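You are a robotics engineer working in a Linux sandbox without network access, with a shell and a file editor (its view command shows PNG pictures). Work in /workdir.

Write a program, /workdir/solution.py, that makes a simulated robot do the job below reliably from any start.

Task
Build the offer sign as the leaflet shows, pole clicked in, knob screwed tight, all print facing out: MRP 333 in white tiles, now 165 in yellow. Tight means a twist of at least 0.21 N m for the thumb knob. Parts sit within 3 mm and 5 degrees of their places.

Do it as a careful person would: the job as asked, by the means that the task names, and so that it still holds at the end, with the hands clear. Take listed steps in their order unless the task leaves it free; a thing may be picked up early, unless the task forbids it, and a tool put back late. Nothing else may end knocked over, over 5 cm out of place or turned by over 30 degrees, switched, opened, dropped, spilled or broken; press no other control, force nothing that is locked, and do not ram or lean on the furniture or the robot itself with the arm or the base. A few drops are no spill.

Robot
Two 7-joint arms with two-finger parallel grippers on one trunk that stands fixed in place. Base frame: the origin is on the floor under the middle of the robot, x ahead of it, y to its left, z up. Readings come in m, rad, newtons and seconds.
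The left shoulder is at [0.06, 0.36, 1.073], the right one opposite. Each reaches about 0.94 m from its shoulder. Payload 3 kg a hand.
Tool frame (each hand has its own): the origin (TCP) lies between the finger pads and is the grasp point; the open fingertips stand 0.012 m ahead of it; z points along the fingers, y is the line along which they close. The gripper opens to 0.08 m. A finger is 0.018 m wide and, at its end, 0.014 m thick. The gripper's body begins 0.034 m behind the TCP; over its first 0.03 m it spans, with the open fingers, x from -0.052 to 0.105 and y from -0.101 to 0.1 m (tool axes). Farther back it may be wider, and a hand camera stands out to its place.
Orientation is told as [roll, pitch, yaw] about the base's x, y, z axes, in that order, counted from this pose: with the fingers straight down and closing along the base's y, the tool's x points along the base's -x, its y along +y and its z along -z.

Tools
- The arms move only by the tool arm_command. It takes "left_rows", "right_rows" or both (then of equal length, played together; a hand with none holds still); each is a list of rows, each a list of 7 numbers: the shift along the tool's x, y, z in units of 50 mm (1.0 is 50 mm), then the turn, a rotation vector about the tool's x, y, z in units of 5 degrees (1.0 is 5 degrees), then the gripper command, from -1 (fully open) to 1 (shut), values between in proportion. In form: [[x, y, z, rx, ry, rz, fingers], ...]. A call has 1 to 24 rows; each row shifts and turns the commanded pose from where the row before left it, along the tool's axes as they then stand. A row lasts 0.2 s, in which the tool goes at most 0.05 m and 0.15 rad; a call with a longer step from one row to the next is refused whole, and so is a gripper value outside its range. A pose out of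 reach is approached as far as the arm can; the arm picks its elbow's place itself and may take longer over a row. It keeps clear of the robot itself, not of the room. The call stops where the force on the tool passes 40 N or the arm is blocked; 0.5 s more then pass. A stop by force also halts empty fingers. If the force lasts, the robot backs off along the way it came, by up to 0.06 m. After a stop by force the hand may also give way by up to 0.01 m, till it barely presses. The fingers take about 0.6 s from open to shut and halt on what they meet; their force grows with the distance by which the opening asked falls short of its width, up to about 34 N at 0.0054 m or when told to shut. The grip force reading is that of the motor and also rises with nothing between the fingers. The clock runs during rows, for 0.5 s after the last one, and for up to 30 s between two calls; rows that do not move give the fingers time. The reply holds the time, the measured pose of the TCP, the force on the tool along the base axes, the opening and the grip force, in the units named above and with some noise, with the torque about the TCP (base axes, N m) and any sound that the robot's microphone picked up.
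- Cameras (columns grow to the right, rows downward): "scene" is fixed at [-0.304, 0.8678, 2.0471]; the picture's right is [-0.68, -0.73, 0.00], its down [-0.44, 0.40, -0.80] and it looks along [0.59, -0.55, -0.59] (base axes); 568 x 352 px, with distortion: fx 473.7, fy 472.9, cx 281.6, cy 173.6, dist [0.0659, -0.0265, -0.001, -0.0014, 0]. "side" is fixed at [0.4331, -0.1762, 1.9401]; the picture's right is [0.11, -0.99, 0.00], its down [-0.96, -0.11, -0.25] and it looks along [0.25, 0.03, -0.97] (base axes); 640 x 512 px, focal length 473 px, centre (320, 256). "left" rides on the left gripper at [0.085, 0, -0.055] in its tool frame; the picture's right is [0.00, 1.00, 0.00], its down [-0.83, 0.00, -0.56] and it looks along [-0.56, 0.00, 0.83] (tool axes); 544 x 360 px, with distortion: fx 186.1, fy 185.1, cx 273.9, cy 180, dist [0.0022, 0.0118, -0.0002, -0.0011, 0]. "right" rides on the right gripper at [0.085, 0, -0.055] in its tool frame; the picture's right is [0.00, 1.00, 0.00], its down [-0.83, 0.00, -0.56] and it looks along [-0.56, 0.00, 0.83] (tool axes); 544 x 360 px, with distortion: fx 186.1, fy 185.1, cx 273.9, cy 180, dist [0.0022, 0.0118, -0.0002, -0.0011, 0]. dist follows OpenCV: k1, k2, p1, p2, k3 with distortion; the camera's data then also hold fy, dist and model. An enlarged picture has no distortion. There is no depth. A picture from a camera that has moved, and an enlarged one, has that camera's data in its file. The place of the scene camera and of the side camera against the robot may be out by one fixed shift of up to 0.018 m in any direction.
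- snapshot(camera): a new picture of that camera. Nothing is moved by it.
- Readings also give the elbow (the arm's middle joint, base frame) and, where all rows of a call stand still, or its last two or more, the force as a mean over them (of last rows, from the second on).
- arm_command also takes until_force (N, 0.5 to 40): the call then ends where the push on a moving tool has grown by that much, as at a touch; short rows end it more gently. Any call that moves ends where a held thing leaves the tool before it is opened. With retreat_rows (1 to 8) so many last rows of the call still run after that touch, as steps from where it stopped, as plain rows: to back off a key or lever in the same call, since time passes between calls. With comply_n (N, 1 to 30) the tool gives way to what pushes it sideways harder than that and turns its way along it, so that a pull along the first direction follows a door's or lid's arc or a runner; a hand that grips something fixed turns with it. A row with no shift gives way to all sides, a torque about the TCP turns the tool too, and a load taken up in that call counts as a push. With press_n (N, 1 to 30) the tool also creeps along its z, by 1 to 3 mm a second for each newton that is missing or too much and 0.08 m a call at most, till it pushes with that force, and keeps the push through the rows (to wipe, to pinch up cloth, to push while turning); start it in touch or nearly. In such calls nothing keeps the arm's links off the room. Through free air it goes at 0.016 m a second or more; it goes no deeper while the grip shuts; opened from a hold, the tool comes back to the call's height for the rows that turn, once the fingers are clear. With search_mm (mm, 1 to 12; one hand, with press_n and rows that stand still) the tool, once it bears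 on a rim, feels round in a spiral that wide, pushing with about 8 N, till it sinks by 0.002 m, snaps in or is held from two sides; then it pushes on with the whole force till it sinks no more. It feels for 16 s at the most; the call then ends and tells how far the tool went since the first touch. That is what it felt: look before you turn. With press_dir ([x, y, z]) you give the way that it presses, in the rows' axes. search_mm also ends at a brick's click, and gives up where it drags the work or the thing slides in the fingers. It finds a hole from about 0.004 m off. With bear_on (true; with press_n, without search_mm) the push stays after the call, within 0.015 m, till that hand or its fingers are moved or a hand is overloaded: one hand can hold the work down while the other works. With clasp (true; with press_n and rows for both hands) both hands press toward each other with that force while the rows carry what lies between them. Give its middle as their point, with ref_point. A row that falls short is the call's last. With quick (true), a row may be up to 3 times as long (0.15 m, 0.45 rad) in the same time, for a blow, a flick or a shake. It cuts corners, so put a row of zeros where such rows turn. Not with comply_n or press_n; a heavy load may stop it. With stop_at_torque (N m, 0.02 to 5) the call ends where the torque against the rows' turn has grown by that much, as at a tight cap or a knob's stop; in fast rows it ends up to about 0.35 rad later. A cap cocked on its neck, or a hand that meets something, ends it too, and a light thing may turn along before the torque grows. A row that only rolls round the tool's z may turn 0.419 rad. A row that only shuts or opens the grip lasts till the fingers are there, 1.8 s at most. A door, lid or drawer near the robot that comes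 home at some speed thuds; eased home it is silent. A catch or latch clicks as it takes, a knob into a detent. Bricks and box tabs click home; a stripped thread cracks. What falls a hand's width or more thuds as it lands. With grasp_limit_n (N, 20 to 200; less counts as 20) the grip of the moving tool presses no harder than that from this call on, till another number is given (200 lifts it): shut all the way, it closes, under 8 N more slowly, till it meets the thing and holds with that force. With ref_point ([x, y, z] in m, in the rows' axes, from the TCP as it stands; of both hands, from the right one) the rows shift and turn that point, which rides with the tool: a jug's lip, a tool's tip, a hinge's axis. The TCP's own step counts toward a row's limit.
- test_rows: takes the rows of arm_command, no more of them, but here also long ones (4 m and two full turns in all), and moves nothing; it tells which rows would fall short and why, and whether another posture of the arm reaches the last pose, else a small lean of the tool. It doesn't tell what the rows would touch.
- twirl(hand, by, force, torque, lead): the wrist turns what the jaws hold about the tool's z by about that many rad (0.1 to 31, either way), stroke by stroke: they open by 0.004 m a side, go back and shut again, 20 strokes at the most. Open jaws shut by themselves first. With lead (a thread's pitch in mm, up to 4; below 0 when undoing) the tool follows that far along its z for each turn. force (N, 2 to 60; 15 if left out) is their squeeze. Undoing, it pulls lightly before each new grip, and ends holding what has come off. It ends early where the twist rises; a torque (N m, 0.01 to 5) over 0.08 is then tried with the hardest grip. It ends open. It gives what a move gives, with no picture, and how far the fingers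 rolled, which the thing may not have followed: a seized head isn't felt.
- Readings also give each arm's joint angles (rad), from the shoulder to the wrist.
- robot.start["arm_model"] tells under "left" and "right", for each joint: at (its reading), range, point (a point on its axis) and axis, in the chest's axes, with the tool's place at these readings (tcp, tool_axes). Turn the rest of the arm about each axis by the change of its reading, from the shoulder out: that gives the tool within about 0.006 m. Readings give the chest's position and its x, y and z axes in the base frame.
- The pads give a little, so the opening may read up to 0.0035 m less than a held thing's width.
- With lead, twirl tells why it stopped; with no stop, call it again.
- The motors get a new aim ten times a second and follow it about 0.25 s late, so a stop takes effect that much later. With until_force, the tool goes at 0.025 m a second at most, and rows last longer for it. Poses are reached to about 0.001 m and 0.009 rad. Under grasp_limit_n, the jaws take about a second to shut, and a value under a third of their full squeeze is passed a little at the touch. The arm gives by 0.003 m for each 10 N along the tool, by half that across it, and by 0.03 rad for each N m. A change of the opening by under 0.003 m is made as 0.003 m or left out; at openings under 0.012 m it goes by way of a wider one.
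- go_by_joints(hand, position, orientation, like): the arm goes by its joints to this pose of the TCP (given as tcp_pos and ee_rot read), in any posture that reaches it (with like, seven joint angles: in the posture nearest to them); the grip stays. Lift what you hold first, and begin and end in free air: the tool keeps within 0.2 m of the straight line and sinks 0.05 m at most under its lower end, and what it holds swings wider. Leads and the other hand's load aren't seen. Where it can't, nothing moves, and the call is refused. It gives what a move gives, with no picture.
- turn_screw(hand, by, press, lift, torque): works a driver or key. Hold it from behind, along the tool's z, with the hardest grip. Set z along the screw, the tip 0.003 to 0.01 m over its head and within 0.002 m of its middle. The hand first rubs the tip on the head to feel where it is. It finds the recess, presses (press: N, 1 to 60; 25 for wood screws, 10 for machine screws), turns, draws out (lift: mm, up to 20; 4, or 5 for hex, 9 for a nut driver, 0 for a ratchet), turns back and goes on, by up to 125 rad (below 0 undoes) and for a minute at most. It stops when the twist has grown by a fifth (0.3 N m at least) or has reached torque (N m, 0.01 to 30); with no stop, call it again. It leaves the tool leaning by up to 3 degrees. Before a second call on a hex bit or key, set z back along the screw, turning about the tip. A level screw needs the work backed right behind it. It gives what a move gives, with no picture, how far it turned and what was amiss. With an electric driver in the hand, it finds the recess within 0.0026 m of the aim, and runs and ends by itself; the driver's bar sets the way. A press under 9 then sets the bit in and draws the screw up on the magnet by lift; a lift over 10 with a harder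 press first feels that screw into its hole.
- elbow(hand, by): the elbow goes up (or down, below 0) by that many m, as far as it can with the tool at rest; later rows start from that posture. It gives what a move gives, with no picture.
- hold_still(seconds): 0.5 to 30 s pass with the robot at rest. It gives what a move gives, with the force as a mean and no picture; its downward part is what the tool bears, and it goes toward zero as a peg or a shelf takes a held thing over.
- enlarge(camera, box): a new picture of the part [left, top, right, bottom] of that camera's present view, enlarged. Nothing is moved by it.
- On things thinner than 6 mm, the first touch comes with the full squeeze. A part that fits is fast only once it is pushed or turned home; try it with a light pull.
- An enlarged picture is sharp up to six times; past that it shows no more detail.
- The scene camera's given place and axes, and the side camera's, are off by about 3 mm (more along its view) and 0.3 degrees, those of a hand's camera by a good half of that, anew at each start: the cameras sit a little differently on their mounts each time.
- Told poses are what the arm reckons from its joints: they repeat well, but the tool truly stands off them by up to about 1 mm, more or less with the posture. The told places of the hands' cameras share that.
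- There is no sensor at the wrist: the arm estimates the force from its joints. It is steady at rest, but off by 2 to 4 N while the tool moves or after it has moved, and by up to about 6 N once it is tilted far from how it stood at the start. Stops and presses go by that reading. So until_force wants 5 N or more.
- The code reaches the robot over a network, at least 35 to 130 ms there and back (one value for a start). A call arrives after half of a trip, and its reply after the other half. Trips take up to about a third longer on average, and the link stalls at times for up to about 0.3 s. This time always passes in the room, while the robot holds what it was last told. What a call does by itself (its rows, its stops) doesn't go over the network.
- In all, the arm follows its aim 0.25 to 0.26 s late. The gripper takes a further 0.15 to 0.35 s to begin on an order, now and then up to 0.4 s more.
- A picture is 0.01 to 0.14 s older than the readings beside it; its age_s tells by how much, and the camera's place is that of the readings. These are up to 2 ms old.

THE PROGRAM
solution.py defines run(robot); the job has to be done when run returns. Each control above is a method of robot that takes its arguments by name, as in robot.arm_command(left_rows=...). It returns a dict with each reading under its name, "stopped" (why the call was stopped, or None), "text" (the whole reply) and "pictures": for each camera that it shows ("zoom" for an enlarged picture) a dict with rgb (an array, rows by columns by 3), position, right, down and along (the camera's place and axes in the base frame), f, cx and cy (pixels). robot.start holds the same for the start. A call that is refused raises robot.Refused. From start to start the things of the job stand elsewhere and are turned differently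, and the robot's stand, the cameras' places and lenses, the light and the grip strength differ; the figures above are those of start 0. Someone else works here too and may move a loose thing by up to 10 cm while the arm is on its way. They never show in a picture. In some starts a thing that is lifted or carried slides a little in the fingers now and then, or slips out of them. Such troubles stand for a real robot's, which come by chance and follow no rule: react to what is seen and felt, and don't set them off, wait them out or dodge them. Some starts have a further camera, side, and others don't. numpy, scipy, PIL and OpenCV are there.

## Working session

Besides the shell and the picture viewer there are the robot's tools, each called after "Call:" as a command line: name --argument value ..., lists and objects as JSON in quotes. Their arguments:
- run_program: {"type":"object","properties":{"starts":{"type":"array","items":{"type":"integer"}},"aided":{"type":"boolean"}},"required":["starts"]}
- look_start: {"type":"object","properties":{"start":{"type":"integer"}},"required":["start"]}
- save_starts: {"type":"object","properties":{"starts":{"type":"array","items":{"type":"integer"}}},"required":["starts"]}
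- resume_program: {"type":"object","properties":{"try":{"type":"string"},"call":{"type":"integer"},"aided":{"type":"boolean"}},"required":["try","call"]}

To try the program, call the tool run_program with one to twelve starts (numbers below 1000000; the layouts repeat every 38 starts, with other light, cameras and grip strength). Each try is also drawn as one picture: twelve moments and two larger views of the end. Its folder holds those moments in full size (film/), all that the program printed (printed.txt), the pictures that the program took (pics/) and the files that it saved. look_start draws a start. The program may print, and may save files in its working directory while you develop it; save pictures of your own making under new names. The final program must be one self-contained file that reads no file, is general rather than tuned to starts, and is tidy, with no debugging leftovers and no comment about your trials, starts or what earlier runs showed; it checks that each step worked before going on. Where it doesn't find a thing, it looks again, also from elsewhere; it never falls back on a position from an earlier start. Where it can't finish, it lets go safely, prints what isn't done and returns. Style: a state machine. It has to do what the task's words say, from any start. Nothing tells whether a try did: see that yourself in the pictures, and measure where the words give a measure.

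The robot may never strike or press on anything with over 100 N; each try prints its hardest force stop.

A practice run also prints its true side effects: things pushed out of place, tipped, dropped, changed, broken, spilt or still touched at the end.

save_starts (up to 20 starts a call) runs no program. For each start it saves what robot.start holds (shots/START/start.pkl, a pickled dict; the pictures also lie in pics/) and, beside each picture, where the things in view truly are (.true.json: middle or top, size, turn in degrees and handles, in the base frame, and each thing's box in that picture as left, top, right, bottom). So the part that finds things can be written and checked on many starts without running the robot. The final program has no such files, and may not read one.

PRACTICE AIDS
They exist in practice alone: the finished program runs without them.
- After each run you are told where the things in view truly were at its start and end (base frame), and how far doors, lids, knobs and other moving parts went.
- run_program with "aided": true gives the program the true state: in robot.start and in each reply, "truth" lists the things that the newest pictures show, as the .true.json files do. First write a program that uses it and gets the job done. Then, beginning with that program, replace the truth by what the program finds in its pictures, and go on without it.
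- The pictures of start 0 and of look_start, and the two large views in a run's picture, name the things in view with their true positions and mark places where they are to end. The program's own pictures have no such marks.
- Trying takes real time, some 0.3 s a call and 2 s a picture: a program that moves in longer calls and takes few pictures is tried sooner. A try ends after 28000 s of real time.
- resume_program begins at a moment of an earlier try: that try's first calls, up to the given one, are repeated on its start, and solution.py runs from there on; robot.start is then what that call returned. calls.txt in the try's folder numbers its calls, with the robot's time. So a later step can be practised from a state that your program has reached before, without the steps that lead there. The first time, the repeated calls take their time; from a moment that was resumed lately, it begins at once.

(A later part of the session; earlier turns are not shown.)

```bash
cd /workdir; ls; wc -l src/*.py
```

```text
build.py
dev
ed.py
mont.py
pics
runs
shots
solution.py
src
src_029
src_031
src_032
src_033
start0
tab.py
v
    12 src/00_head.py
    95 src/10_geometry.py
   167 src/20_shape.py
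   220 src/30_parts.py
   327 src/40_vision.py
   135 src/43_fallen.py
    44 src/45_digits.py
   263 src/50_arm.py
   242 src/60_world.py
    97 src/65_grips.py
   193 src/67_plans.py
   291 src/70_eyes.py
   440 src/90_job.py
  2526 total
```

```bash
cd /workdir; cat src/90_job.py
```

```text
# ---------------------------------------------------------------------------
# The job: a state machine.  Each state does one thing and gives the next one.
# ---------------------------------------------------------------------------

NOW_PRICE, MRP = "165", "333"
SETBACKS_PER_STEP, MOVES_PER_STEP, MOST_DRAGS = 12, 20, 4

Step = namedtuple("Step", "name seat digit")


class Job:
    def __init__(self, robot):
        self.arms = [Arm(robot, "left"), Arm(robot, "right")]
        self.world = world = World(self.arms)
        self.eyes = Eyes(world)
        self.steps = [
            Step("pole clicked into the foot", Seat(world.foot, POLE, at(POLE_IN_FOOT), 36.0), None),
            Step("frame on the pole", Seat(world.pole, FRAME, at(FRAME_ON_POLE), 57.2, tip=SLEEVE_MOUTH), None),
            Step("knob screwed tight", Seat(world.frame, KNOB, at(KNOB_ON_FRAME), 7.6), None),
            *[Step(f"yellow {digit} in the now row", Seat(world.frame, YELLOW_TILE, at(place), SLOT_DEPTH), digit)
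              for digit, place in zip(NOW_PRICE, YELLOW_SLOTS)],
            *[Step(f"white {digit} in the MRP row", Seat(world.frame, WHITE_TILE, at(place), SLOT_DEPTH), digit)
              for digit, place in zip(MRP, WHITE_SLOTS)],
            Step("name plate in the frame", Seat(world.frame, PLATE, at(PLATE_SLOT), SLOT_DEPTH), None),
            Step("disc in the frame", Seat(world.frame, DISC, at(DISC_SLOT), SLOT_DEPTH), None)]
        self.step = self.move = self.pull = self.trying = self.taken_at = self.taken_from = None
        self.foot_placed = self.knob_sought = False
        self.setbacks, self.moves, self.misfits, self.drags = Counter(), Counter(), Counter(), 0

    def run(self):
        state = self.calibrate
        while state:
            try:
                state = state()
            except Setback as setback:
                print(f"Setback: {setback}.")
                state = self.after_setback(state)
        undone = [step.name for step in self.steps if not self.done(step)]
        print("Not done: " + "; ".join(undone) + "." if undone else "The sign is built.")

    def after_setback(self, state):
        if state == self.finish:
            return None
        if state == self.give_up:
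            return self.finish
        self.setbacks[self.step] += 1
        return self.give_up if self.setbacks[self.step] > SETBACKS_PER_STEP + 2 else self.recover

    def done(self, step):
        part = self.world.occupant(step.seat)
        return bool(part and part.fast)

    def candidates(self, step):
        """The parts that may go into a step's seat."""
        taken = [other.seat for other in self.steps if other is not step]
        return [thing for thing in self.world.things
                if thing.shape is step.seat.shape and thing.digit == step.digit and thing.seat not in taken]

    # Getting ready

    def calibrate(self):
        for arm in self.arms:
            for _ in range(4):
                if arm.calibrate():
                    break
                arm.go(nudged(arm.aim, (-0.04, 0.03 * arm.handedness, 0.01)))
        return self.choose

    def choose(self):
        """Decides what comes next."""
        world, self.trying = self.world, None
        if not world.station.known:
            return self.survey
        world.true_up()
        self.step = next((step for step in self.steps if not self.done(step)), None)
        parts = self.candidates(self.step) if self.step else []
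        for thing in (world.rack, world.holder, world.foot, world.frame, *parts):
            if not thing.root.sure:
                return partial(self.search, thing.root)
        if any(world.load_of(arm) for arm in self.arms):
            self.replan()
            return self.carry
        if self.step is None:
            return self.inspect
        if world.occupant(self.step.seat):
            return self.secure
        if not all(self.candidates(step) for step in self.steps):
            return self.read_tiles
        if not self.foot_placed and self.drags < MOST_DRAGS:
            return self.plan_pull
        return self.plan_move

    def plan_move(self):
        """Plans for a fallen part first."""
        world, seat, parts = self.world, self.step.seat, self.candidates(self.step)
        parts = [part for part in parts if part.fallen] or parts
        self.moves[self.step] += 1
        if self.moves[self.step] > MOVES_PER_STEP:
            return self.give_up
        self.move = next_move(world, parts, seat) or clearing_move(world, parts, seat)
        if not self.move:
            parts[0].root.sure = False
            raise Setback(f"no hand can bring the {parts[0].name} to its place")
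        return self.approach

    def replan(self):
        """Plans anew for the part in the hand, as it now sits there.  Gives whether it goes to another place."""
        move = self.move
        if move.part.shape is self.step.seat.shape:
            self.move = next_move(self.world, [move.part], self.step.seat) or move
        before, after = (each.seat.goal(each.offset) for each in (move, self.move))
        return distance(before, after) > 5 * MM or angle_between(before, after) > 5 * DEG

    def survey(self):
        self.eyes.survey()
        return self.choose

    def search(self, thing):
        world = self.world
        seats = (self.move.seat, self.taken_from) if self.move and thing is self.move.part else ()
        if any(self.eyes.look_in(thing, seat) for seat in seats
               if seat and seat.base is not world.station and not world.occupant(seat)):
            return self.choose
        if not self.eyes.hunt(thing):
            print(f"The {thing.name} is nowhere to be seen.")
            return self.give_up
        return self.choose

    def read_tiles(self):
        for slant in (42, 54, 32):
            self.eyes.read_tiles(slant)
            if all(tile.digit for tile in self.world.tiles):
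                break
        if not all(self.candidates(step) for step in self.steps):
            self.world.rack.sure = False
            raise Setback("a digit is missing from the rack")
        return self.choose

    def plan_pull(self):
        """Draws the foot nearer, if the hands could not build the sign where it stands."""
        world, foot = self.world, self.world.foot
        if not self.knob_sought:
            self.knob_sought = True
            self.eyes.hunt(world.knob, 10)
        trials = []
        for pull in foot_pulls(world)[:16]:
            move = Relay(world, foot, [], [world.bare_place(FOOT, nudged(foot.pose, pull))], GRIPS[FOOT]).first_move()
            if move or not pull.any():
                trials.append((self.rehearse(pull), pull, move))
                if trials[-1][0] == 0:
                    break
        if not trials:
            raise Setback("the foot cannot be brought within reach")
        _, self.pull, self.move = min(trials, key=lambda trial: trial[0])
        self.foot_placed = not self.pull.any()
        return self.choose if self.foot_placed else self.approach

    def rehearse(self, pull):
        """How many steps could not be planned once the foot is pulled so far."""
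        world, failures = self.world, 0
        with world.supposing():
            world.foot.pose = nudged(world.foot.pose, pull)
            for step in self.steps:
                while not world.occupant(step.seat):
                    parts = self.candidates(step)
                    move = next_move(world, parts, step.seat, makeshift=False) if parts[0].known else None
                    if move:
                        world.set_in(move.part, move.seat, move.offset)
                    else:
                        failures += parts[0].known
                        world.set_in(parts[0], step.seat, step.seat.offsets[0])
        return failures

    # Moving a part

    def approach(self):
        """Comes over the part and measures it from ever nearer."""
        _, arm, part, each, _, _ = self.move
        self.trying = part.pose @ each.pose
        self.eyes.travel(arm, arm.within_reach(drawn_back(part.pose @ each.pose, 0.06), 0.01))
        arm.set_opening(each.opening)
        self.eyes.observe(arm, part)
        if part.digit and not part.fallen:
            if read_digit(part.shape, part.pose, arm.look_at(part.corners)) not in (part.digit, None):
                part.root.sure = False
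                raise Setback(f"the {part.name} bears another digit")
        arm.go(arm.within_reach(drawn_back(part.pose @ each.pose, 0.018), 0.003), stride=0.015)
        self.eyes.observe(arm, part, 0.5)
        return self.grasp

    def lower_fingers(self, arm, end, feel):
        """Lowers the open fingers to a pose, or to a touch just short of it.  Gives whether they got there."""
        start = drawn_back(end, 0.012 + feel)
        arm.settle(start)
        down = unit((end - start)[:3, 3])
        if not arm.creep(down * (down @ (end - arm.pose)[:3, 3]), 8, stride=0.002 if feel else 0.004):
            return True
        there = distance(arm.pose, end) < 3 * MM + feel / 3
        if not (there and feel):
            arm.creep(-down * (MM if there else 6 * MM))
        return there

    def grasp(self):
        """Lowers the fingers round the part and takes it.  In a narrow gap they try a little to each side."""
        _, arm, part, each, _, _ = self.move
        target = part.pose @ each.pose
        asides = (0, 0.7, -0.7, 0) if each.opening - each.width < 6 * MM else (0,)
        if not any(self.lower_fingers(arm, drawn_back(target @ at((0, aside, 0)), -each.feel), each.feel) for aside in asides):
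            part.root.sure = False
            raise Setback(f"the fingers met something over the {part.name}")
        arm.grip = each
        arm.set_opening(0.0)
        if not arm.holds():
            part.root.sure = False
            raise Setback(f"the fingers did not close on the {part.name}")
        if part is self.world.foot:
            return self.drag
        self.taken_at, self.taken_from = arm.pose, part.seat
        lift, miss = part.lift, (invert(arm.pose) @ target)[:3, 3]
        part.attach(arm, shift(miss[0], 0, miss[2]) @ invert(each.pose))
        arm.heard_snap = False
        if arm.creep(lift * EZ, 30, stride=0.006):
            raise Setback(f"the {part.name} did not come free")
        return self.carry

    def drag(self):
        """Draws the foot over the table.  It lags behind the fingers, so it is looked for anew."""
        arm, foot = self.move.arm, self.world.foot
        start, self.drags = arm.pose, self.drags + 1
        arm.creep(self.pull + 5 * MM * unit(self.pull), 30, stride=0.006)
        foot.pose = nudged(foot.pose, (arm.pose - start)[:3, 3] * (1, 1, 0))
        arm.set_opening(self.move.grip.opening)
        arm.creep(0.05 * EZ, stride=0.02)
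        foot.sure = False
        return self.choose

    def tool_goal(self, height):
        """The pose of the tool that holds the part so far above the end of its seat."""
        move = self.move
        return raised(move.seat.goal(move.offset), height) @ invert(move.part.offset)

    def carry(self):
        _, arm, part, _, seat, _ = self.move
        self.trying = self.tool_goal(0.0)
        self.eyes.travel(arm, arm.within_reach(self.tool_goal(seat.entry + 0.015), 0.003))
        if not arm.holds():
            raise Setback(f"the {part.name} has left the fingers")
        return self.align

    def align(self):
        """Measures the seat and the part in the hand, and brings the one right over the other."""
        _, arm, part, each, seat, _ = self.move
        base, views = seat.base, [arm.look_at(part.corners, 0.01)]
        if base is not self.world.station:
            self.eyes.require(base, [*views, arm.look_at(base.edges_near(seat.mouth, 0.11))], self.eyes.sway(base, 0.6))
            if part.shape is not FRAME and (not each.short or self.setbacks[self.step]):
                views += filter(None, [self.eyes.side_view(arm, seat)])
        before = part.corners
        self.eyes.observe_load(arm, views)
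        if np.abs(part.corners - before).max() > 5 * MM and self.replan():
            return self.carry
        goal = self.tool_goal(seat.entry + 0.004)
        arm.go(goal, stride=0.008)
        arm.settle(goal, carry(part.offset, seat.tip))
        return self.insert

    def height(self):
        """How far the held part is above the end of its seat."""
        move = self.move
        return carry(move.part.pose, move.seat.tip)[2] - carry(move.seat.goal(move.offset), move.seat.tip)[2]

    def insert(self):
        """Lowers the part into its seat.  The frame feels its way on if it lands on the rim."""
        _, arm, part, each, seat, _ = self.move
        short = min(each.short, seat.entry)
        end = KNOB_LOOSE * MM if seat.base is self.world.frame and part.shape is KNOB else short
        beyond = 0.0 if short else 4 * MM
        arm.creep((end - beyond - self.height()) * EZ, 7 if part.shape in (KNOB, *TILES) else 12, stride=0.0025)
        if self.height() > end + 3 * MM and part.shape is FRAME:
            arm.press(9, search_mm=4)
            arm.ease()
        if self.height() > end + 3 * MM:
            raise Setback(f"the {part.name} did not go in")
        return self.click if seat.base is self.world.foot else self.release

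    def click(self):
        """Presses the pole until its catch is heard."""
        arm = self.move.arm
        for extra in (4, 7, 9, 9):
            if not arm.heard_snap:
                arm.press(30)
            if not arm.heard_snap:
                arm.creep(-0.008 * EZ, extra, stride=0.001)
            arm.ease()
        if not arm.heard_snap:
            raise Setback("the pole did not click")
        return self.release

    def release(self):
        _, arm, part, each, seat, offset = self.move
        arm.set_opening(each.width + RELEASE)
        self.world.set_in(part, seat, offset)
        arm.rise()
        return self.secure if seat is self.step.seat else self.choose

    # Making a part fast

    def secure(self):
        """Chooses how to make the part in the seat fast.  One that keeps sitting badly is put in anew."""
        seat = self.step.seat
        part = self.world.occupant(seat)
        if part.shape is KNOB:
            return self.tighten
        if self.misfits[seat] >= 2:
            self.misfits[seat] = 0
            self.move = next_move(self.world, [part], seat)
            if self.move:
                return self.approach
        return self.press_home if part.shape in TILES or part.shape in CARDS and self.misfits[seat] else self.verify

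    def tighten(self):
        """Runs the knob down with a light grip, then tightens it with a firm one."""
        world, seat = self.world, self.step.seat
        knob = world.occupant(seat)
        arm, stand = twirl_stand(self.arms, seat.goal(knob.offset))
        self.eyes.travel(arm, arm.within_reach(raised(stand, 0.03), 0.006))
        arm.set_opening(0.046)
        view = arm.look_at(knob.corners, 0.02)
        self.eyes.require(world.frame, [view, arm.look_at(world.frame.corners)], self.eyes.sway(world.frame, 0.6))
        knob.offset = raised(seat.offsets[0], KNOB_LOOSE * MM / 2)
        self.eyes.require(knob, [view], freedoms(move=(1, 1, 4)))
        stand = nudged(stand, carry(knob.pose, (0, 0, KNOB_GRASP * MM)) - stand[:3, 3])
        arm.settle(raised(stand, 0.012))
        if arm.creep(stand[:3, 3] - arm.pose[:3, 3], 8):
            raise Setback("the fingers met something over the knob")
        for _ in range(3):
            if arm.twirl(20, 15, 0.3):
                break
        stops_felt = 0
        for _ in range(6):
            stops_felt += arm.twirl(0.8, 60, 0.4)
            if stops_felt == 2:
                break
        arm.set_opening(0.046)
        arm.rise()
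        if stops_felt < 2:
            raise Setback("the knob did not come tight")
        return self.verify

    def press_home(self):
        """Pushes a card to the end of its slot with the shut fingertips."""
        arm, stand = pressing_stand(self.world, self.world.occupant(self.step.seat))
        self.eyes.travel(arm, arm.within_reach(raised(stand, 0.028), 0.003))
        arm.set_opening(0.0)
        arm.go(raised(stand, 0.014), stride=0.008)
        arm.creep(-0.018 * EZ, 12, stride=0.003)
        arm.rise()
        arm.set_opening(0.046)
        return self.verify

    def verify(self):
        """Looks whether the part sits home."""
        seat, eyes = self.step.seat, self.eyes
        part = self.world.occupant(seat)
        part.offset = seat.nearest(part.offset)
        view = eyes.view_of(part)
        eyes.measure(seat.base, [view], eyes.sway(seat.base, 0.5))
        eyes.require(part, [view], freedoms(move=(1.5, 1.5, 3), rotation=(1.5, 1.5, 1)))
        aside, above, angle = seat.misfit(part.offset)
        if aside > 3.5 * MM or above > 2.5 * MM or angle > 4.5 * DEG:
            self.misfits[seat] += 1
            raise Setback(f"the {part.name} does not sit home")
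        part.fast = True
        return self.choose

    def inspect(self):
        """Looks from the front whether all is still in the sign."""
        world, eyes = self.world, self.eyes
        sign = world.family(world.frame.root)
        arm = eyes.stand_over(np.vstack([thing.corners for thing in sign[2:]]), 0.24, 50, hidden=sign)
        eyes.observe(arm, world.frame)
        for step in self.steps[3:]:
            card = world.occupant(step.seat)
            card.fast = eyes.measure(card, [arm.look_at(card.corners, 0.015)], eyes.sway(card))
            if not card.fast:
                raise Setback(f"the {card.name} does not show in the sign")
        return self.finish

    # Setbacks and the end

    def recover(self):
        """Takes stock of the hands and draws them up, clear of the work."""
        world = self.world
        for arm in self.arms:
            arm.read(arm.call("hold_still", seconds=0.5))
            arm.aim, part = arm.pose, world.load_of(arm)
            if part and not arm.holds():
                self.write_off(part)
            if not world.load_of(arm) and arm.opening == 0 and arm.gap > 1.5 * MM:
                arm.set_opening(min(arm.gap + RELEASE, FULL_OPENING))
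            for _ in range(6):
                if world.room(arm, arm.pose, arm.gap) > 8 * MM or arm.creep(0.012 * EZ, 20, stride=0.006):
                    break
        if self.trying is not None:
            self.move.arm.failures.append(self.trying)
        return self.give_up if self.setbacks[self.step] > SETBACKS_PER_STEP else self.choose

    def write_off(self, part):
        """A part that has left the fingers is taken to lie on the table, a little way back."""
        back = (self.taken_at - part.base.pose)[:3, 3]
        x, y, _ = part.middle + unit(back) * min(np.linalg.norm(back), 0.06)
        part.lose()
        part.pose, self.trying = shift(x, y, TABLE_TOP) @ ways_to_rest(part.shape)[0], self.taken_at

    def give_up(self):
        """Sets down what a hand still holds, if it can where it was taken."""
        for arm in self.arms:
            part = self.world.load_of(arm)
            if part:
                with suppress(Setback):
                    self.eyes.travel(arm, raised(self.taken_at, 0.05))
                if arm.creep((TABLE_TOP - arm.pose[2, 3]) * EZ, 7):
                    arm.set_opening(min(arm.gap + RELEASE, FULL_OPENING))
                    part.lose()
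                    arm.creep(0.04 * EZ, 20, stride=0.01)
        return self.finish

    def finish(self):
        """Takes the hands clear of the work."""
        for arm in self.arms:
            try:
                self.eyes.park(arm)
            except Setback:
                arm.creep(0.06 * EZ, 20, stride=0.01)


def run(robot):
    Job(robot).run()
```

```bash
cd /workdir; cat src/00_head.py src/10_geometry.py src/20_shape.py src/30_parts.py
```

```text
"""Builds the offer sign as its leaflet shows."""

import math
from collections import Counter, namedtuple
from contextlib import contextmanager, suppress
from functools import cached_property, lru_cache, partial
from itertools import islice, product

import cv2
import numpy as np
from scipy.spatial import ConvexHull
from scipy.spatial.transform import Rotation


# ---------------------------------------------------------------------------
# Geometry.  A pose is a 4x4 matrix.  Lengths are in m, but shapes are drawn in mm.
# ---------------------------------------------------------------------------

MM = 1e-3
DEG = math.pi / 180
EX, EY, EZ = np.eye(3)


def shift(x=0.0, y=0.0, z=0.0):
    pose = np.eye(4)
    pose[:3, 3] = x, y, z
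    return pose


def turn(axis, angle=1.0):
    pose = np.eye(4)
    pose[:3, :3] = cv2.Rodrigues(np.asarray(axis, float) * angle)[0]
    return pose


def invert(pose):
    inverse = np.eye(4)
    inverse[:3, :3] = pose[:3, :3].T
    inverse[:3, 3] = -pose[:3, :3].T @ pose[:3, 3]
    return inverse


def carry(pose, points):
    return np.asarray(points, float) @ pose[:3, :3].T + pose[:3, 3]


def unit(vectors):
    vectors = np.asarray(vectors, float)
    return vectors / np.maximum(np.linalg.norm(vectors, axis=-1, keepdims=True), 1e-12)


def rotation_between(start, end):
    """Rotation vector, in base axes, that turns one pose into the other."""
    return Rotation.from_matrix(end[:3, :3] @ start[:3, :3].T).as_rotvec()


def angle_between(start, end):
    return float(np.linalg.norm(rotation_between(start, end)))


def distance(start, end):
    return float(np.linalg.norm(start[:3, 3] - end[:3, 3]))


def nudged(pose, move=(0, 0, 0), rotation=(0, 0, 0)):
    """The pose moved along, and turned in place about, the base axes."""
    result = turn(rotation) @ pose
    result[:3, 3] = pose[:3, 3] + move
    return result


def raised(pose, height):
    return nudged(pose, (0, 0, height))


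def drawn_back(tool, length):
    """The tool drawn up as steeply as its open fingers can leave what stands between them."""
    return nudged(tool, length * unit(EZ - tool[:3, 1] * tool[2, 1]))


def turned_about(pose, point, rotation):
    """The pose turned about one of its own points."""
    turned = nudged(pose, rotation=rotation)
    return nudged(turned, carry(pose, point) - carry(turned, point))


def standing(position, heading):
    """Pose of an upright part.  With heading 0 its print faces the robot."""
    return shift(*position) @ turn(EZ, heading - math.pi / 2)


def heading_of(pose):
    return math.atan2(pose[0, 0], -pose[1, 0])


def tilt_of(pose):
    return math.acos(min(1.0, max(-1.0, pose[2, 2])))


def righted(pose, pivot):
    """The pose with its tilt taken out by a turn about the pivot."""
    upright = standing((0, 0, 0), heading_of(pose))
    return nudged(upright, pivot - carry(upright, carry(invert(pose), pivot)))


def wrapped(angle, period=2 * math.pi):
    return (angle + period / 2) % period - period / 2


# ---------------------------------------------------------------------------
# Shapes: edges to be matched with pictures, coloured skin, and convex solids
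# that hide things from a camera and stand in the way of a hand.
# ---------------------------------------------------------------------------

class Solid:
    """A convex body given by its corners."""

    def __init__(self, corners):
        self.corners = np.asarray(corners, float)
        planes = np.unique(np.round(ConvexHull(self.corners).equations, 7), axis=0)
        self.normals, self.offsets = planes[:, :3], -planes[:, 3]

    def depth(self, points):
        """How far each point lies outside (a lower bound); below 0 inside."""
        return (points @ self.normals.T - self.offsets).max(axis=1)

    def hides(self, eye, points, shrink=0.35 * MM):
        """Which of the points have this body between them and the eye."""
        room = self.offsets - shrink - points @ self.normals.T
        rate = (eye - points) @ self.normals.T
        rate[np.abs(rate) < 1e-12] = 1e-12
        reach = room / rate
        enter = np.where(rate < 0, reach, 0.0).max(axis=1)
        leave = np.where(rate > 0, reach, 1.0).min(axis=1)
        return enter < leave


class Shape:
    """A part's model.  x points to its right, y to its back and z up; drawn in mm."""

    def __init__(self, spacing=3.0):
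        self.spacing = spacing
        self.points, self.tangents, self.radii = np.zeros((0, 3)), np.zeros((0, 3)), np.zeros(0)
        self.skin, self.solids = {}, []

    def _add_edge(self, points, tangents, radius=0.0):
        self.points = np.vstack([self.points, np.asarray(points) * MM])
        self.tangents = np.vstack([self.tangents, np.broadcast_to(tangents, np.shape(points))])
        self.radii = np.append(self.radii, np.full(len(points), radius * MM))

    def line(self, start, end, radius=0.0):
        """A straight edge; with a radius, the two outlines of a rod about it."""
        start, end = np.array(start, float), np.array(end, float)
        count = int(np.linalg.norm(end - start) / self.spacing + 0.987)
        points = start + np.outer((np.arange(count) + 0.5) / count, end - start)
        for side in ((radius, -radius) if radius else (0.0,)):
            self._add_edge(points, unit(end - start), side)

    def ring(self, centre, radius, axis=2, count=None):
        count = count or max(10, int(2 * math.pi * radius / self.spacing + 0.987))
        angles = (np.arange(count) + 0.5) * 2 * math.pi / count
        spokes = np.insert(np.c_[np.cos(angles), np.sin(angles)], axis, 0.0, axis=1)
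        self._add_edge(np.array(centre) + radius * spokes, np.cross(np.eye(3)[axis], spokes))

    def rectangle(self, centre, half_x, half_y, corner=0.0):
        """The straight sides of a level rectangle with rounded corners."""
        x, y, z = centre
        for side in (-1, 1):
            self.line((x - half_x + corner, y + side * half_y, z), (x + half_x - corner, y + side * half_y, z))
            self.line((x + side * half_x, y - half_y + corner, z), (x + side * half_x, y + half_y - corner, z))

    def prism(self, polygon, axis, low, high, edges=True):
        ends = [np.insert(np.array(polygon, float), axis, level, axis=1) for level in (low, high)]
        self.solids.append(Solid(np.vstack(ends) * MM))
        if edges:
            for index in range(len(polygon)):
                self.line(ends[0][index], ends[1][index])
                for end in ends:
                    self.line(end[index - 1], end[index])

    def box(self, xs, ys, zs, edges=True):
        corners = [(xs[0], ys[0]), (xs[1], ys[0]), (xs[1], ys[1]), (xs[0], ys[1])]
        self.prism(corners, 2, *zs, edges=edges)

    def cylinder(self, centre, radius, low, high, axis=2):
        angles = np.arange(24) * math.pi / 12
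        self.prism(np.array(centre) + radius * np.c_[np.cos(angles), np.sin(angles)], axis, low, high, edges=False)
        ends = [np.insert(np.array(centre, float), axis, level) for level in (low, high)]
        self.line(*ends, radius=radius)
        for end in ends:
            self.ring(end, radius, axis)

    def post(self, centre, half_x, half_y, corner, low, high):
        """An upright bar with rounded corners."""
        x, y = centre
        polygon = []
        for quarter, (side_x, side_y) in enumerate(((1, 1), (-1, 1), (-1, -1), (1, -1))):
            axis = (x + side_x * (half_x - corner), y + side_y * (half_y - corner))
            self.line((*axis, low), (*axis, high), radius=corner)
            for angle in (quarter + np.array([0, 0.5, 1])) * math.pi / 2:
                polygon.append((axis[0] + corner * math.cos(angle), axis[1] + corner * math.sin(angle)))
        self.prism(polygon, 2, low, high, edges=False)
        for level in (low, high):
            self.rectangle((x, y, level), half_x, half_y, corner * 0.7)

    def paint(self, colour, xs, ys, zs, counts=(5, 1, 5)):
        """Marks a patch of the surface as having a colour."""
        grid = np.meshgrid(*[np.linspace(*span, count) for span, count in zip((xs, ys, zs), counts)])
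        points = np.stack(grid, axis=-1).reshape(-1, 3) * MM
        self.skin[colour] = np.vstack([self.skin.get(colour, np.zeros((0, 3))), points])

    def add(self, other, pose):
        self.points = np.vstack([self.points, carry(pose, other.points)])
        self.tangents = np.vstack([self.tangents, other.tangents @ pose[:3, :3].T])
        self.radii = np.append(self.radii, other.radii)
        self.solids += [Solid(carry(pose, solid.corners)) for solid in other.solids]
        for colour, points in other.skin.items():
            self.skin[colour] = np.vstack([self.skin.get(colour, np.zeros((0, 3))), carry(pose, points)])
        return self

    @cached_property
    def corners(self):
        return np.vstack([solid.corners for solid in self.solids])

    @cached_property
    def middle(self):
        return (self.corners.min(axis=0) + self.corners.max(axis=0)) / 2

    @cached_property
    def size(self):
        """Radius of a ball about the middle that holds the shape."""
        return float(np.linalg.norm(self.corners - self.middle, axis=1).max())

    @cached_property
    def hull(self):
        low, high = self.corners.min(axis=0), self.corners.max(axis=0)
        return Solid(list(product(*zip(low, high))))

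    def hides(self, pose, eye, points):
        back = invert(pose)
        eye, points = carry(back, eye), carry(back, points)
        hidden = self.hull.hides(eye, points)
        if hidden.any():
            hidden[hidden] = np.any([solid.hides(eye, points[hidden]) for solid in self.solids], axis=0)
        return hidden

    def nearest(self, pose, points, most):
        """The least distance of the points from this shape, as far as it is under most."""
        points = carry(invert(pose), points)
        points = points[self.hull.depth(points) < most]
        return min([most] + [float(solid.depth(points).min()) for solid in self.solids if len(points)])

    def outside(self, pose, points):
        return np.all([solid.depth(carry(invert(pose), points)) > 0 for solid in self.solids], axis=0)

    def outline(self, pose, eye, some=slice(None)):
        """Edge points and tangents at a pose or a stack of poses; those of rods depend on the eye."""
        axes, radii = np.swapaxes(pose[..., :3, :3], -1, -2), self.radii[some, None]
        points, tangents = self.points[some] @ axes + pose[..., None, :3, 3], self.tangents[some] @ axes
        if not radii.any():
            return points, tangents
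        sight = eye - points
        sight -= tangents * np.sum(sight * tangents, axis=-1, keepdims=True)
        sine = radii / np.maximum(np.linalg.norm(sight, axis=-1, keepdims=True), 0.04)
        return points + radii * (np.cross(tangents, unit(sight)) * np.sqrt(1 - sine ** 2) + unit(sight) * sine), tangents


def clearance(bodies, obstacles, most):
    """The least distance between two lists of (shape, pose), as far as it is under most."""
    for (shape, pose), (other, place) in product(bodies, obstacles):
        if other.nearest(place, carry(pose, [shape.middle]), shape.size + most) < shape.size + most:
            most = other.nearest(place, carry(pose, shape.points), most)
            most = shape.nearest(pose, carry(place, other.points), most)
    return most


# ---------------------------------------------------------------------------
# The parts of the sign, their holders, the work station and the hand.
# Each part has its origin in the middle of its lower end.
# ---------------------------------------------------------------------------

TABLE_TOP, HOLDER_TOP, FOOT_TOP = 0.876, 0.884, 0.888
TABLE_FRONT = -112.0
SLOT_DEPTH, SOCKET_DEPTH, THREAD_PITCH = 15.5, 30.0, 1.0
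YELLOW_SLOTS = [(29.1 + 47.8 * index, -68.0, 4.0) for index in (-1, 0, 1)]
WHITE_SLOTS = [(43.0 + 37.9 * index, -44.0, 64.0) for index in (-1, 0, 1)]
PLATE_SLOT, DISC_SLOT = (-43.7, -20.1, 105.5), (65.9, -20.1, 105.5)
RACK_WHITE = [(57.0 * index, -28.0, 8.0) for index in range(-2, 3)]
RACK_YELLOW = [(57.0 * index, 28.0, 8.0) for index in range(-2, 3)]
HOLDER_PLATE, HOLDER_DISC, HOLDER_POLE = (-70.0, -75.0, 8.0), (40.0, -55.0, 8.0), (118.0, 80.0, 8.0)
POLE_IN_FOOT, FRAME_ON_POLE, KNOB_ON_FRAME = (0, 0, 12.0), (0, 0, 54.5), (0, 0, 118.9)
SLEEVE_MOUTH = (0, 0, 69.3)


def at(place):
    """The pose of a place that is given in mm."""
    return shift(*np.array(place) * MM)


def add_slot(shape, place, width):
    x, y, floor = place
    half, rim = width / 2, floor + SLOT_DEPTH
    shape.box((x - half - 2.6, x + half + 2.6), (y - 5.2, y + 5.2), (floor, rim), edges=False)
    shape.rectangle((x, y, rim), half + 3.2, 5.2, 3.0)
    shape.rectangle((x, y, rim), half + 1.9, 3.9, 2.3)


def make_foot():
    shape = Shape(4.0)
    shape.box((-94.7, 94.7), (-106.7, 22.7), (0.3, 11.7))
    shape.spacing = 1.5
    shape.post((0, 0), 13.2, 13.2, 4.0, 12, 48)
    shape.rectangle((0, 0, 48), 10.8, 10.8, 2.5)
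    shape.paint("light", (-85, 85), (-98, 14), (12, 12), (7, 5, 1))
    return shape


def make_stud():
    shape = Shape(1.2)
    shape.cylinder((0, 0), 2.9, 170, 181)
    return shape


def make_pole():
    shape = Shape(4.0)
    shape.post((0, 0), 8, 8, 1.2, 0, 170)
    shape.spacing = 1.2
    for level in (0, 170):
        shape.rectangle((0, 0, level), 7.9, 7.9, 1.5)
    return shape.add(STUD, np.eye(4))


def make_frame():
    shape = Shape()
    wall = [(-73.5, 0), (12, 0), (12, 30), (-11, 105.5), (-25.7, 105.5), (-73.5, 15)]
    for span in ((-107, -104.1), (104.1, 107)):
        shape.prism(wall, 0, *span)
    for ys, zs in (((-73.5, -46.3), (0.3, 3.5)), ((-49.7, -46.3), (3.5, 64.4)), ((-49.7, -22.4), (61, 64.4)),
                   ((-25.8, -22.4), (64.4, 105.5)), ((-25.8, -11), (102.1, 105.5))):
        shape.box((-104.1, 104.1), ys, zs, edges=False)
    for y, z in ((-73.5, 3.5), (-49.7, 3.5), (-49.7, 64.4), (-25.8, 64.4), (-25.8, 105.5), (-11, 105.5),
                 (-11, 102.1), (-22.4, 61), (-46.3, 0.3)):
        shape.line((-104.1, y, z), (104.1, y, z))
    for places, width in ((YELLOW_SLOTS, 40), (WHITE_SLOTS, 30), ([PLATE_SLOT], 110), ([DISC_SLOT], 30)):
        for place in places:
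            add_slot(shape, place, width)
    shape.spacing = 1.5
    shape.post((0, 0), 11.7, 11.7, 4.0, 69.3, 115.5)
    shape.box((-11.9, 11.9), (-11.9, 11.9), (115.5, 118.9))
    shape.ring((0, 0, 118.9), 3.9)
    for y, zs in ((-49.7, (25, 58)), (-46.3, (10, 55)), (-25.8, (84, 100)), (-22.4, (70, 98))):
        shape.paint("green", (-30, 95), (y, y), zs, (6, 1, 2))
    for x in (-107, 107):
        shape.paint("green", (x, x), (-45, -10), (15, 60), (1, 2, 2))
    return shape


def make_knob():
    shape = Shape(1.5)
    shape.cylinder((0, 0), 8, 0, 10)
    shape.cylinder((0, 0), 13.75, 10, 24)
    for level, hole in ((0, 4.3), (24, 3.5)):
        shape.ring((0, 0, level), hole, count=24)
        shape.paint("dark", (-5, 5), (-5, 5), (level, level), (2, 2, 1))
        shape.paint("hole", (-1, 1), (-1, 1), (level, level), (5, 5, 1))
    for side in (-13.75, 13.75):
        shape.paint("dark", (-2, 2), (side, side), (13, 21), (2, 1, 2))
    return shape


def make_card(width, height, colour):
    shape = Shape(1.5 if width < 50 else 2.5)
    half = width / 2 - 0.1
    shape.box((-half, half), (-1.9, 1.9), (0.1, height - 0.1))
    shape.spacing = 0.5
    for x, z in product((-half, half), (0.1, height - 0.1)):
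        shape.line((x, -1.4, z), (x, 1.4, z))
    for y in (-1.6, 1.6):
        shape.paint(colour, (3.5 - half, half - 3.5), (y, y), (SLOT_DEPTH + 4, height - 4), (2, 1, 4))
        shape.paint(colour, (3.5 - half, half - 3.5), (y, y), (height - 2.5, height - 2.5), (4, 1, 1))
    shape.paint(colour, (3.5 - half, half - 3.5), (0, 0), (height - 0.3, height - 0.3), (4, 1, 1))
    return shape


def make_disc():
    shape = Shape(2.0)
    shape.cylinder((0, 55), 35.9, -2, 2, axis=1)
    shape.spacing = 1.0
    shape.box((-14.9, 14.9), (-1.9, 1.9), (0.1, 22))
    shape.paint("yellow", (-14, 14), (-1.7, -1.7), (42, 68), (5, 1, 2))
    shape.paint("red", (-20, 20), (1.7, 1.7), (35, 75), (3, 1, 3))
    for angle in np.arange(-120, 121, 30) * DEG:
        x, z = 35.4 * math.sin(angle), 55 + 35.4 * math.cos(angle)
        shape.paint("red", (x, x), (0, 0), (z, z), (1, 1, 1))
    return shape


def make_holder(half_x, half_y, slots):
    shape = Shape(6.0)
    shape.box((-half_x, half_x), (-half_y, half_y), (0, 8))
    for place, width in slots:
        add_slot(shape, place, width)
    return shape


def make_station():
    """The table and all that stands round the work, about the middle of the tile rack."""
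    shape = Shape()
    shape.box((-600, 1200), (TABLE_FRONT, 600), (-60, 0), edges=False)
    shape.box((-600, 1200), (278, 600), (295, 900), edges=False)
    shape.box((-600, 1200), (325, 600), (0, 295), edges=False)
    shape.box((765, 825), (268, 325), (0, 295), edges=False)
    shape.box((885, 1200), (150, 325), (0, 295), edges=False)
    shape.box((435, 545), (152, 238), (0, 33), edges=False)
    shape.box((-475, -365), (150, 325), (0, 295), edges=False)
    shape.box((-800, -560), (40, 325), (0, 295), edges=False)
    leaflet = Shape()
    leaflet.prism([(-97, 0), (97, 0), (60, 266), (30, 266)], 0, -210, 210, edges=False)
    return shape.add(leaflet, at((-57, 200, 0)) @ turn(EZ, 12 * DEG))


STUD = make_stud()
FOOT, POLE, FRAME, KNOB, DISC = make_foot(), make_pole(), make_frame(), make_knob(), make_disc()
WHITE_TILE, YELLOW_TILE = make_card(30, 43, "light"), make_card(40, 61, "yellow")
PLATE = make_card(110, 45, "purple")
RACK = make_holder(145, 50, [(place, 30) for place in RACK_WHITE] + [(place, 40) for place in RACK_YELLOW])
HOLDER = make_holder(135, 100, [(HOLDER_PLATE, 110), (HOLDER_DISC, 30)])
HOLDER.box((106, 130), (68, 92), (8, 38), edges=False)
STATION = make_station()
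TILES = (WHITE_TILE, YELLOW_TILE)
CARDS = (*TILES, PLATE, DISC)


def spins_of(shape):
    """The turns about its z that leave a shape as it is."""
    return [turn(EZ, angle * DEG) for angle in range(0, 360, {KNOB: 15, POLE: 90}.get(shape, 360))]


@lru_cache(maxsize=None)
def ways_to_rest(shape, fallen=True):
    """The poses in which a shape may be found on a level top, with its middle over the origin."""
    all_round = range(0, 360, 15)
    if shape is KNOB:
        ways = [(0, 0), (180, 0), *product([90] * fallen, range(0, 360, 20))]
    elif shape in CARDS:
        ways = product([90, -90], all_round)
    elif shape is POLE:
        ways = product([90], all_round)
    else:
        ways = product([0], range(-30, 31, 15) if shape in (RACK, HOLDER) else all_round)
    poses = [standing((0, 0, 0), heading * DEG) @ turn(EX, tumble * DEG) for tumble, heading in ways]
    return [nudged(pose, -np.append(carry(pose, shape.middle)[:2], carry(pose, shape.corners)[:, 2].min()))
            for pose in poses]


def finger_marks(gap):
    """The edges by which the fingers show in the hand's own camera, in tool axes."""
    shape = Shape(1.5)
    for side in (-1, 1):
        for ends in (((8.82, 9.43, 8.0), (8.82, 9.43, -4.5)), ((8.82, 14.33, 8.0), (8.82, 14.33, -4.5)),
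                     ((8.82, 2, 9.3), (8.82, 13, 9.3)), ((8.82, 2, -5.82), (8.82, 8.5, -5.82)),
                     ((-8.82, 2, -5.82), (-8.82, 7, -5.82)), ((7.5, 8, -6.33), (-7.5, 8, -6.33)),
                     ((9, 8.9, -7.7), (9, 17.07, -20)), ((-9, 8.6, -7.5), (-9, 13.06, -16)),
                     ((9, 16.58, -7.7), (9, 24.94, -20))):
            shape.line(*[(x, side * (gap / MM / 2 + y), z) for x, y, z in ends])
    shape.box((-18, 18), (-102, 102), (-105, -34), edges=False)
    return shape


@lru_cache(maxsize=None)
def finger_shape(gap_mm):
    shape = Shape(4.0)
    for side in (-1, 1):
        inner = side * gap_mm / 2
        pad = [(-8.9, -6), (8.9, -6), (8.9, 9.3), (5.5, 12), (-5.5, 12), (-8.9, 9.3)]
        shape.prism(pad, 1, inner, inner + side * 14.3)
        shank = [(8, -6), (15.6, -6), (26.5, -23), (26.5, -34), (10, -34)]
        shape.prism([(inner + side * y, z) for y, z in shank], 0, -9.5, 9.5)
    shape.box((-18, 18), (-102, 102), (-105, -34), edges=False)
    return shape


def make_hand():
    """The gripper's body with its camera and wrist, in tool axes, and a little air round it."""
    shape = Shape(9.0)
    shape.box((-22, 22), (-106, 106), (-109, -30))
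    shape.box((-56, -18), (-20, 20), (-84, -39))
    shape.prism([(67, -41), (110, -41), (110, -83), (28, -104), (18, -81)], 1, -17, 17)
    shape.cylinder((0, 0), 49, -200, -101)
    shape.box((-24, 24), (-88, -40), (-152, -105))
    return shape


HAND = make_hand()
```

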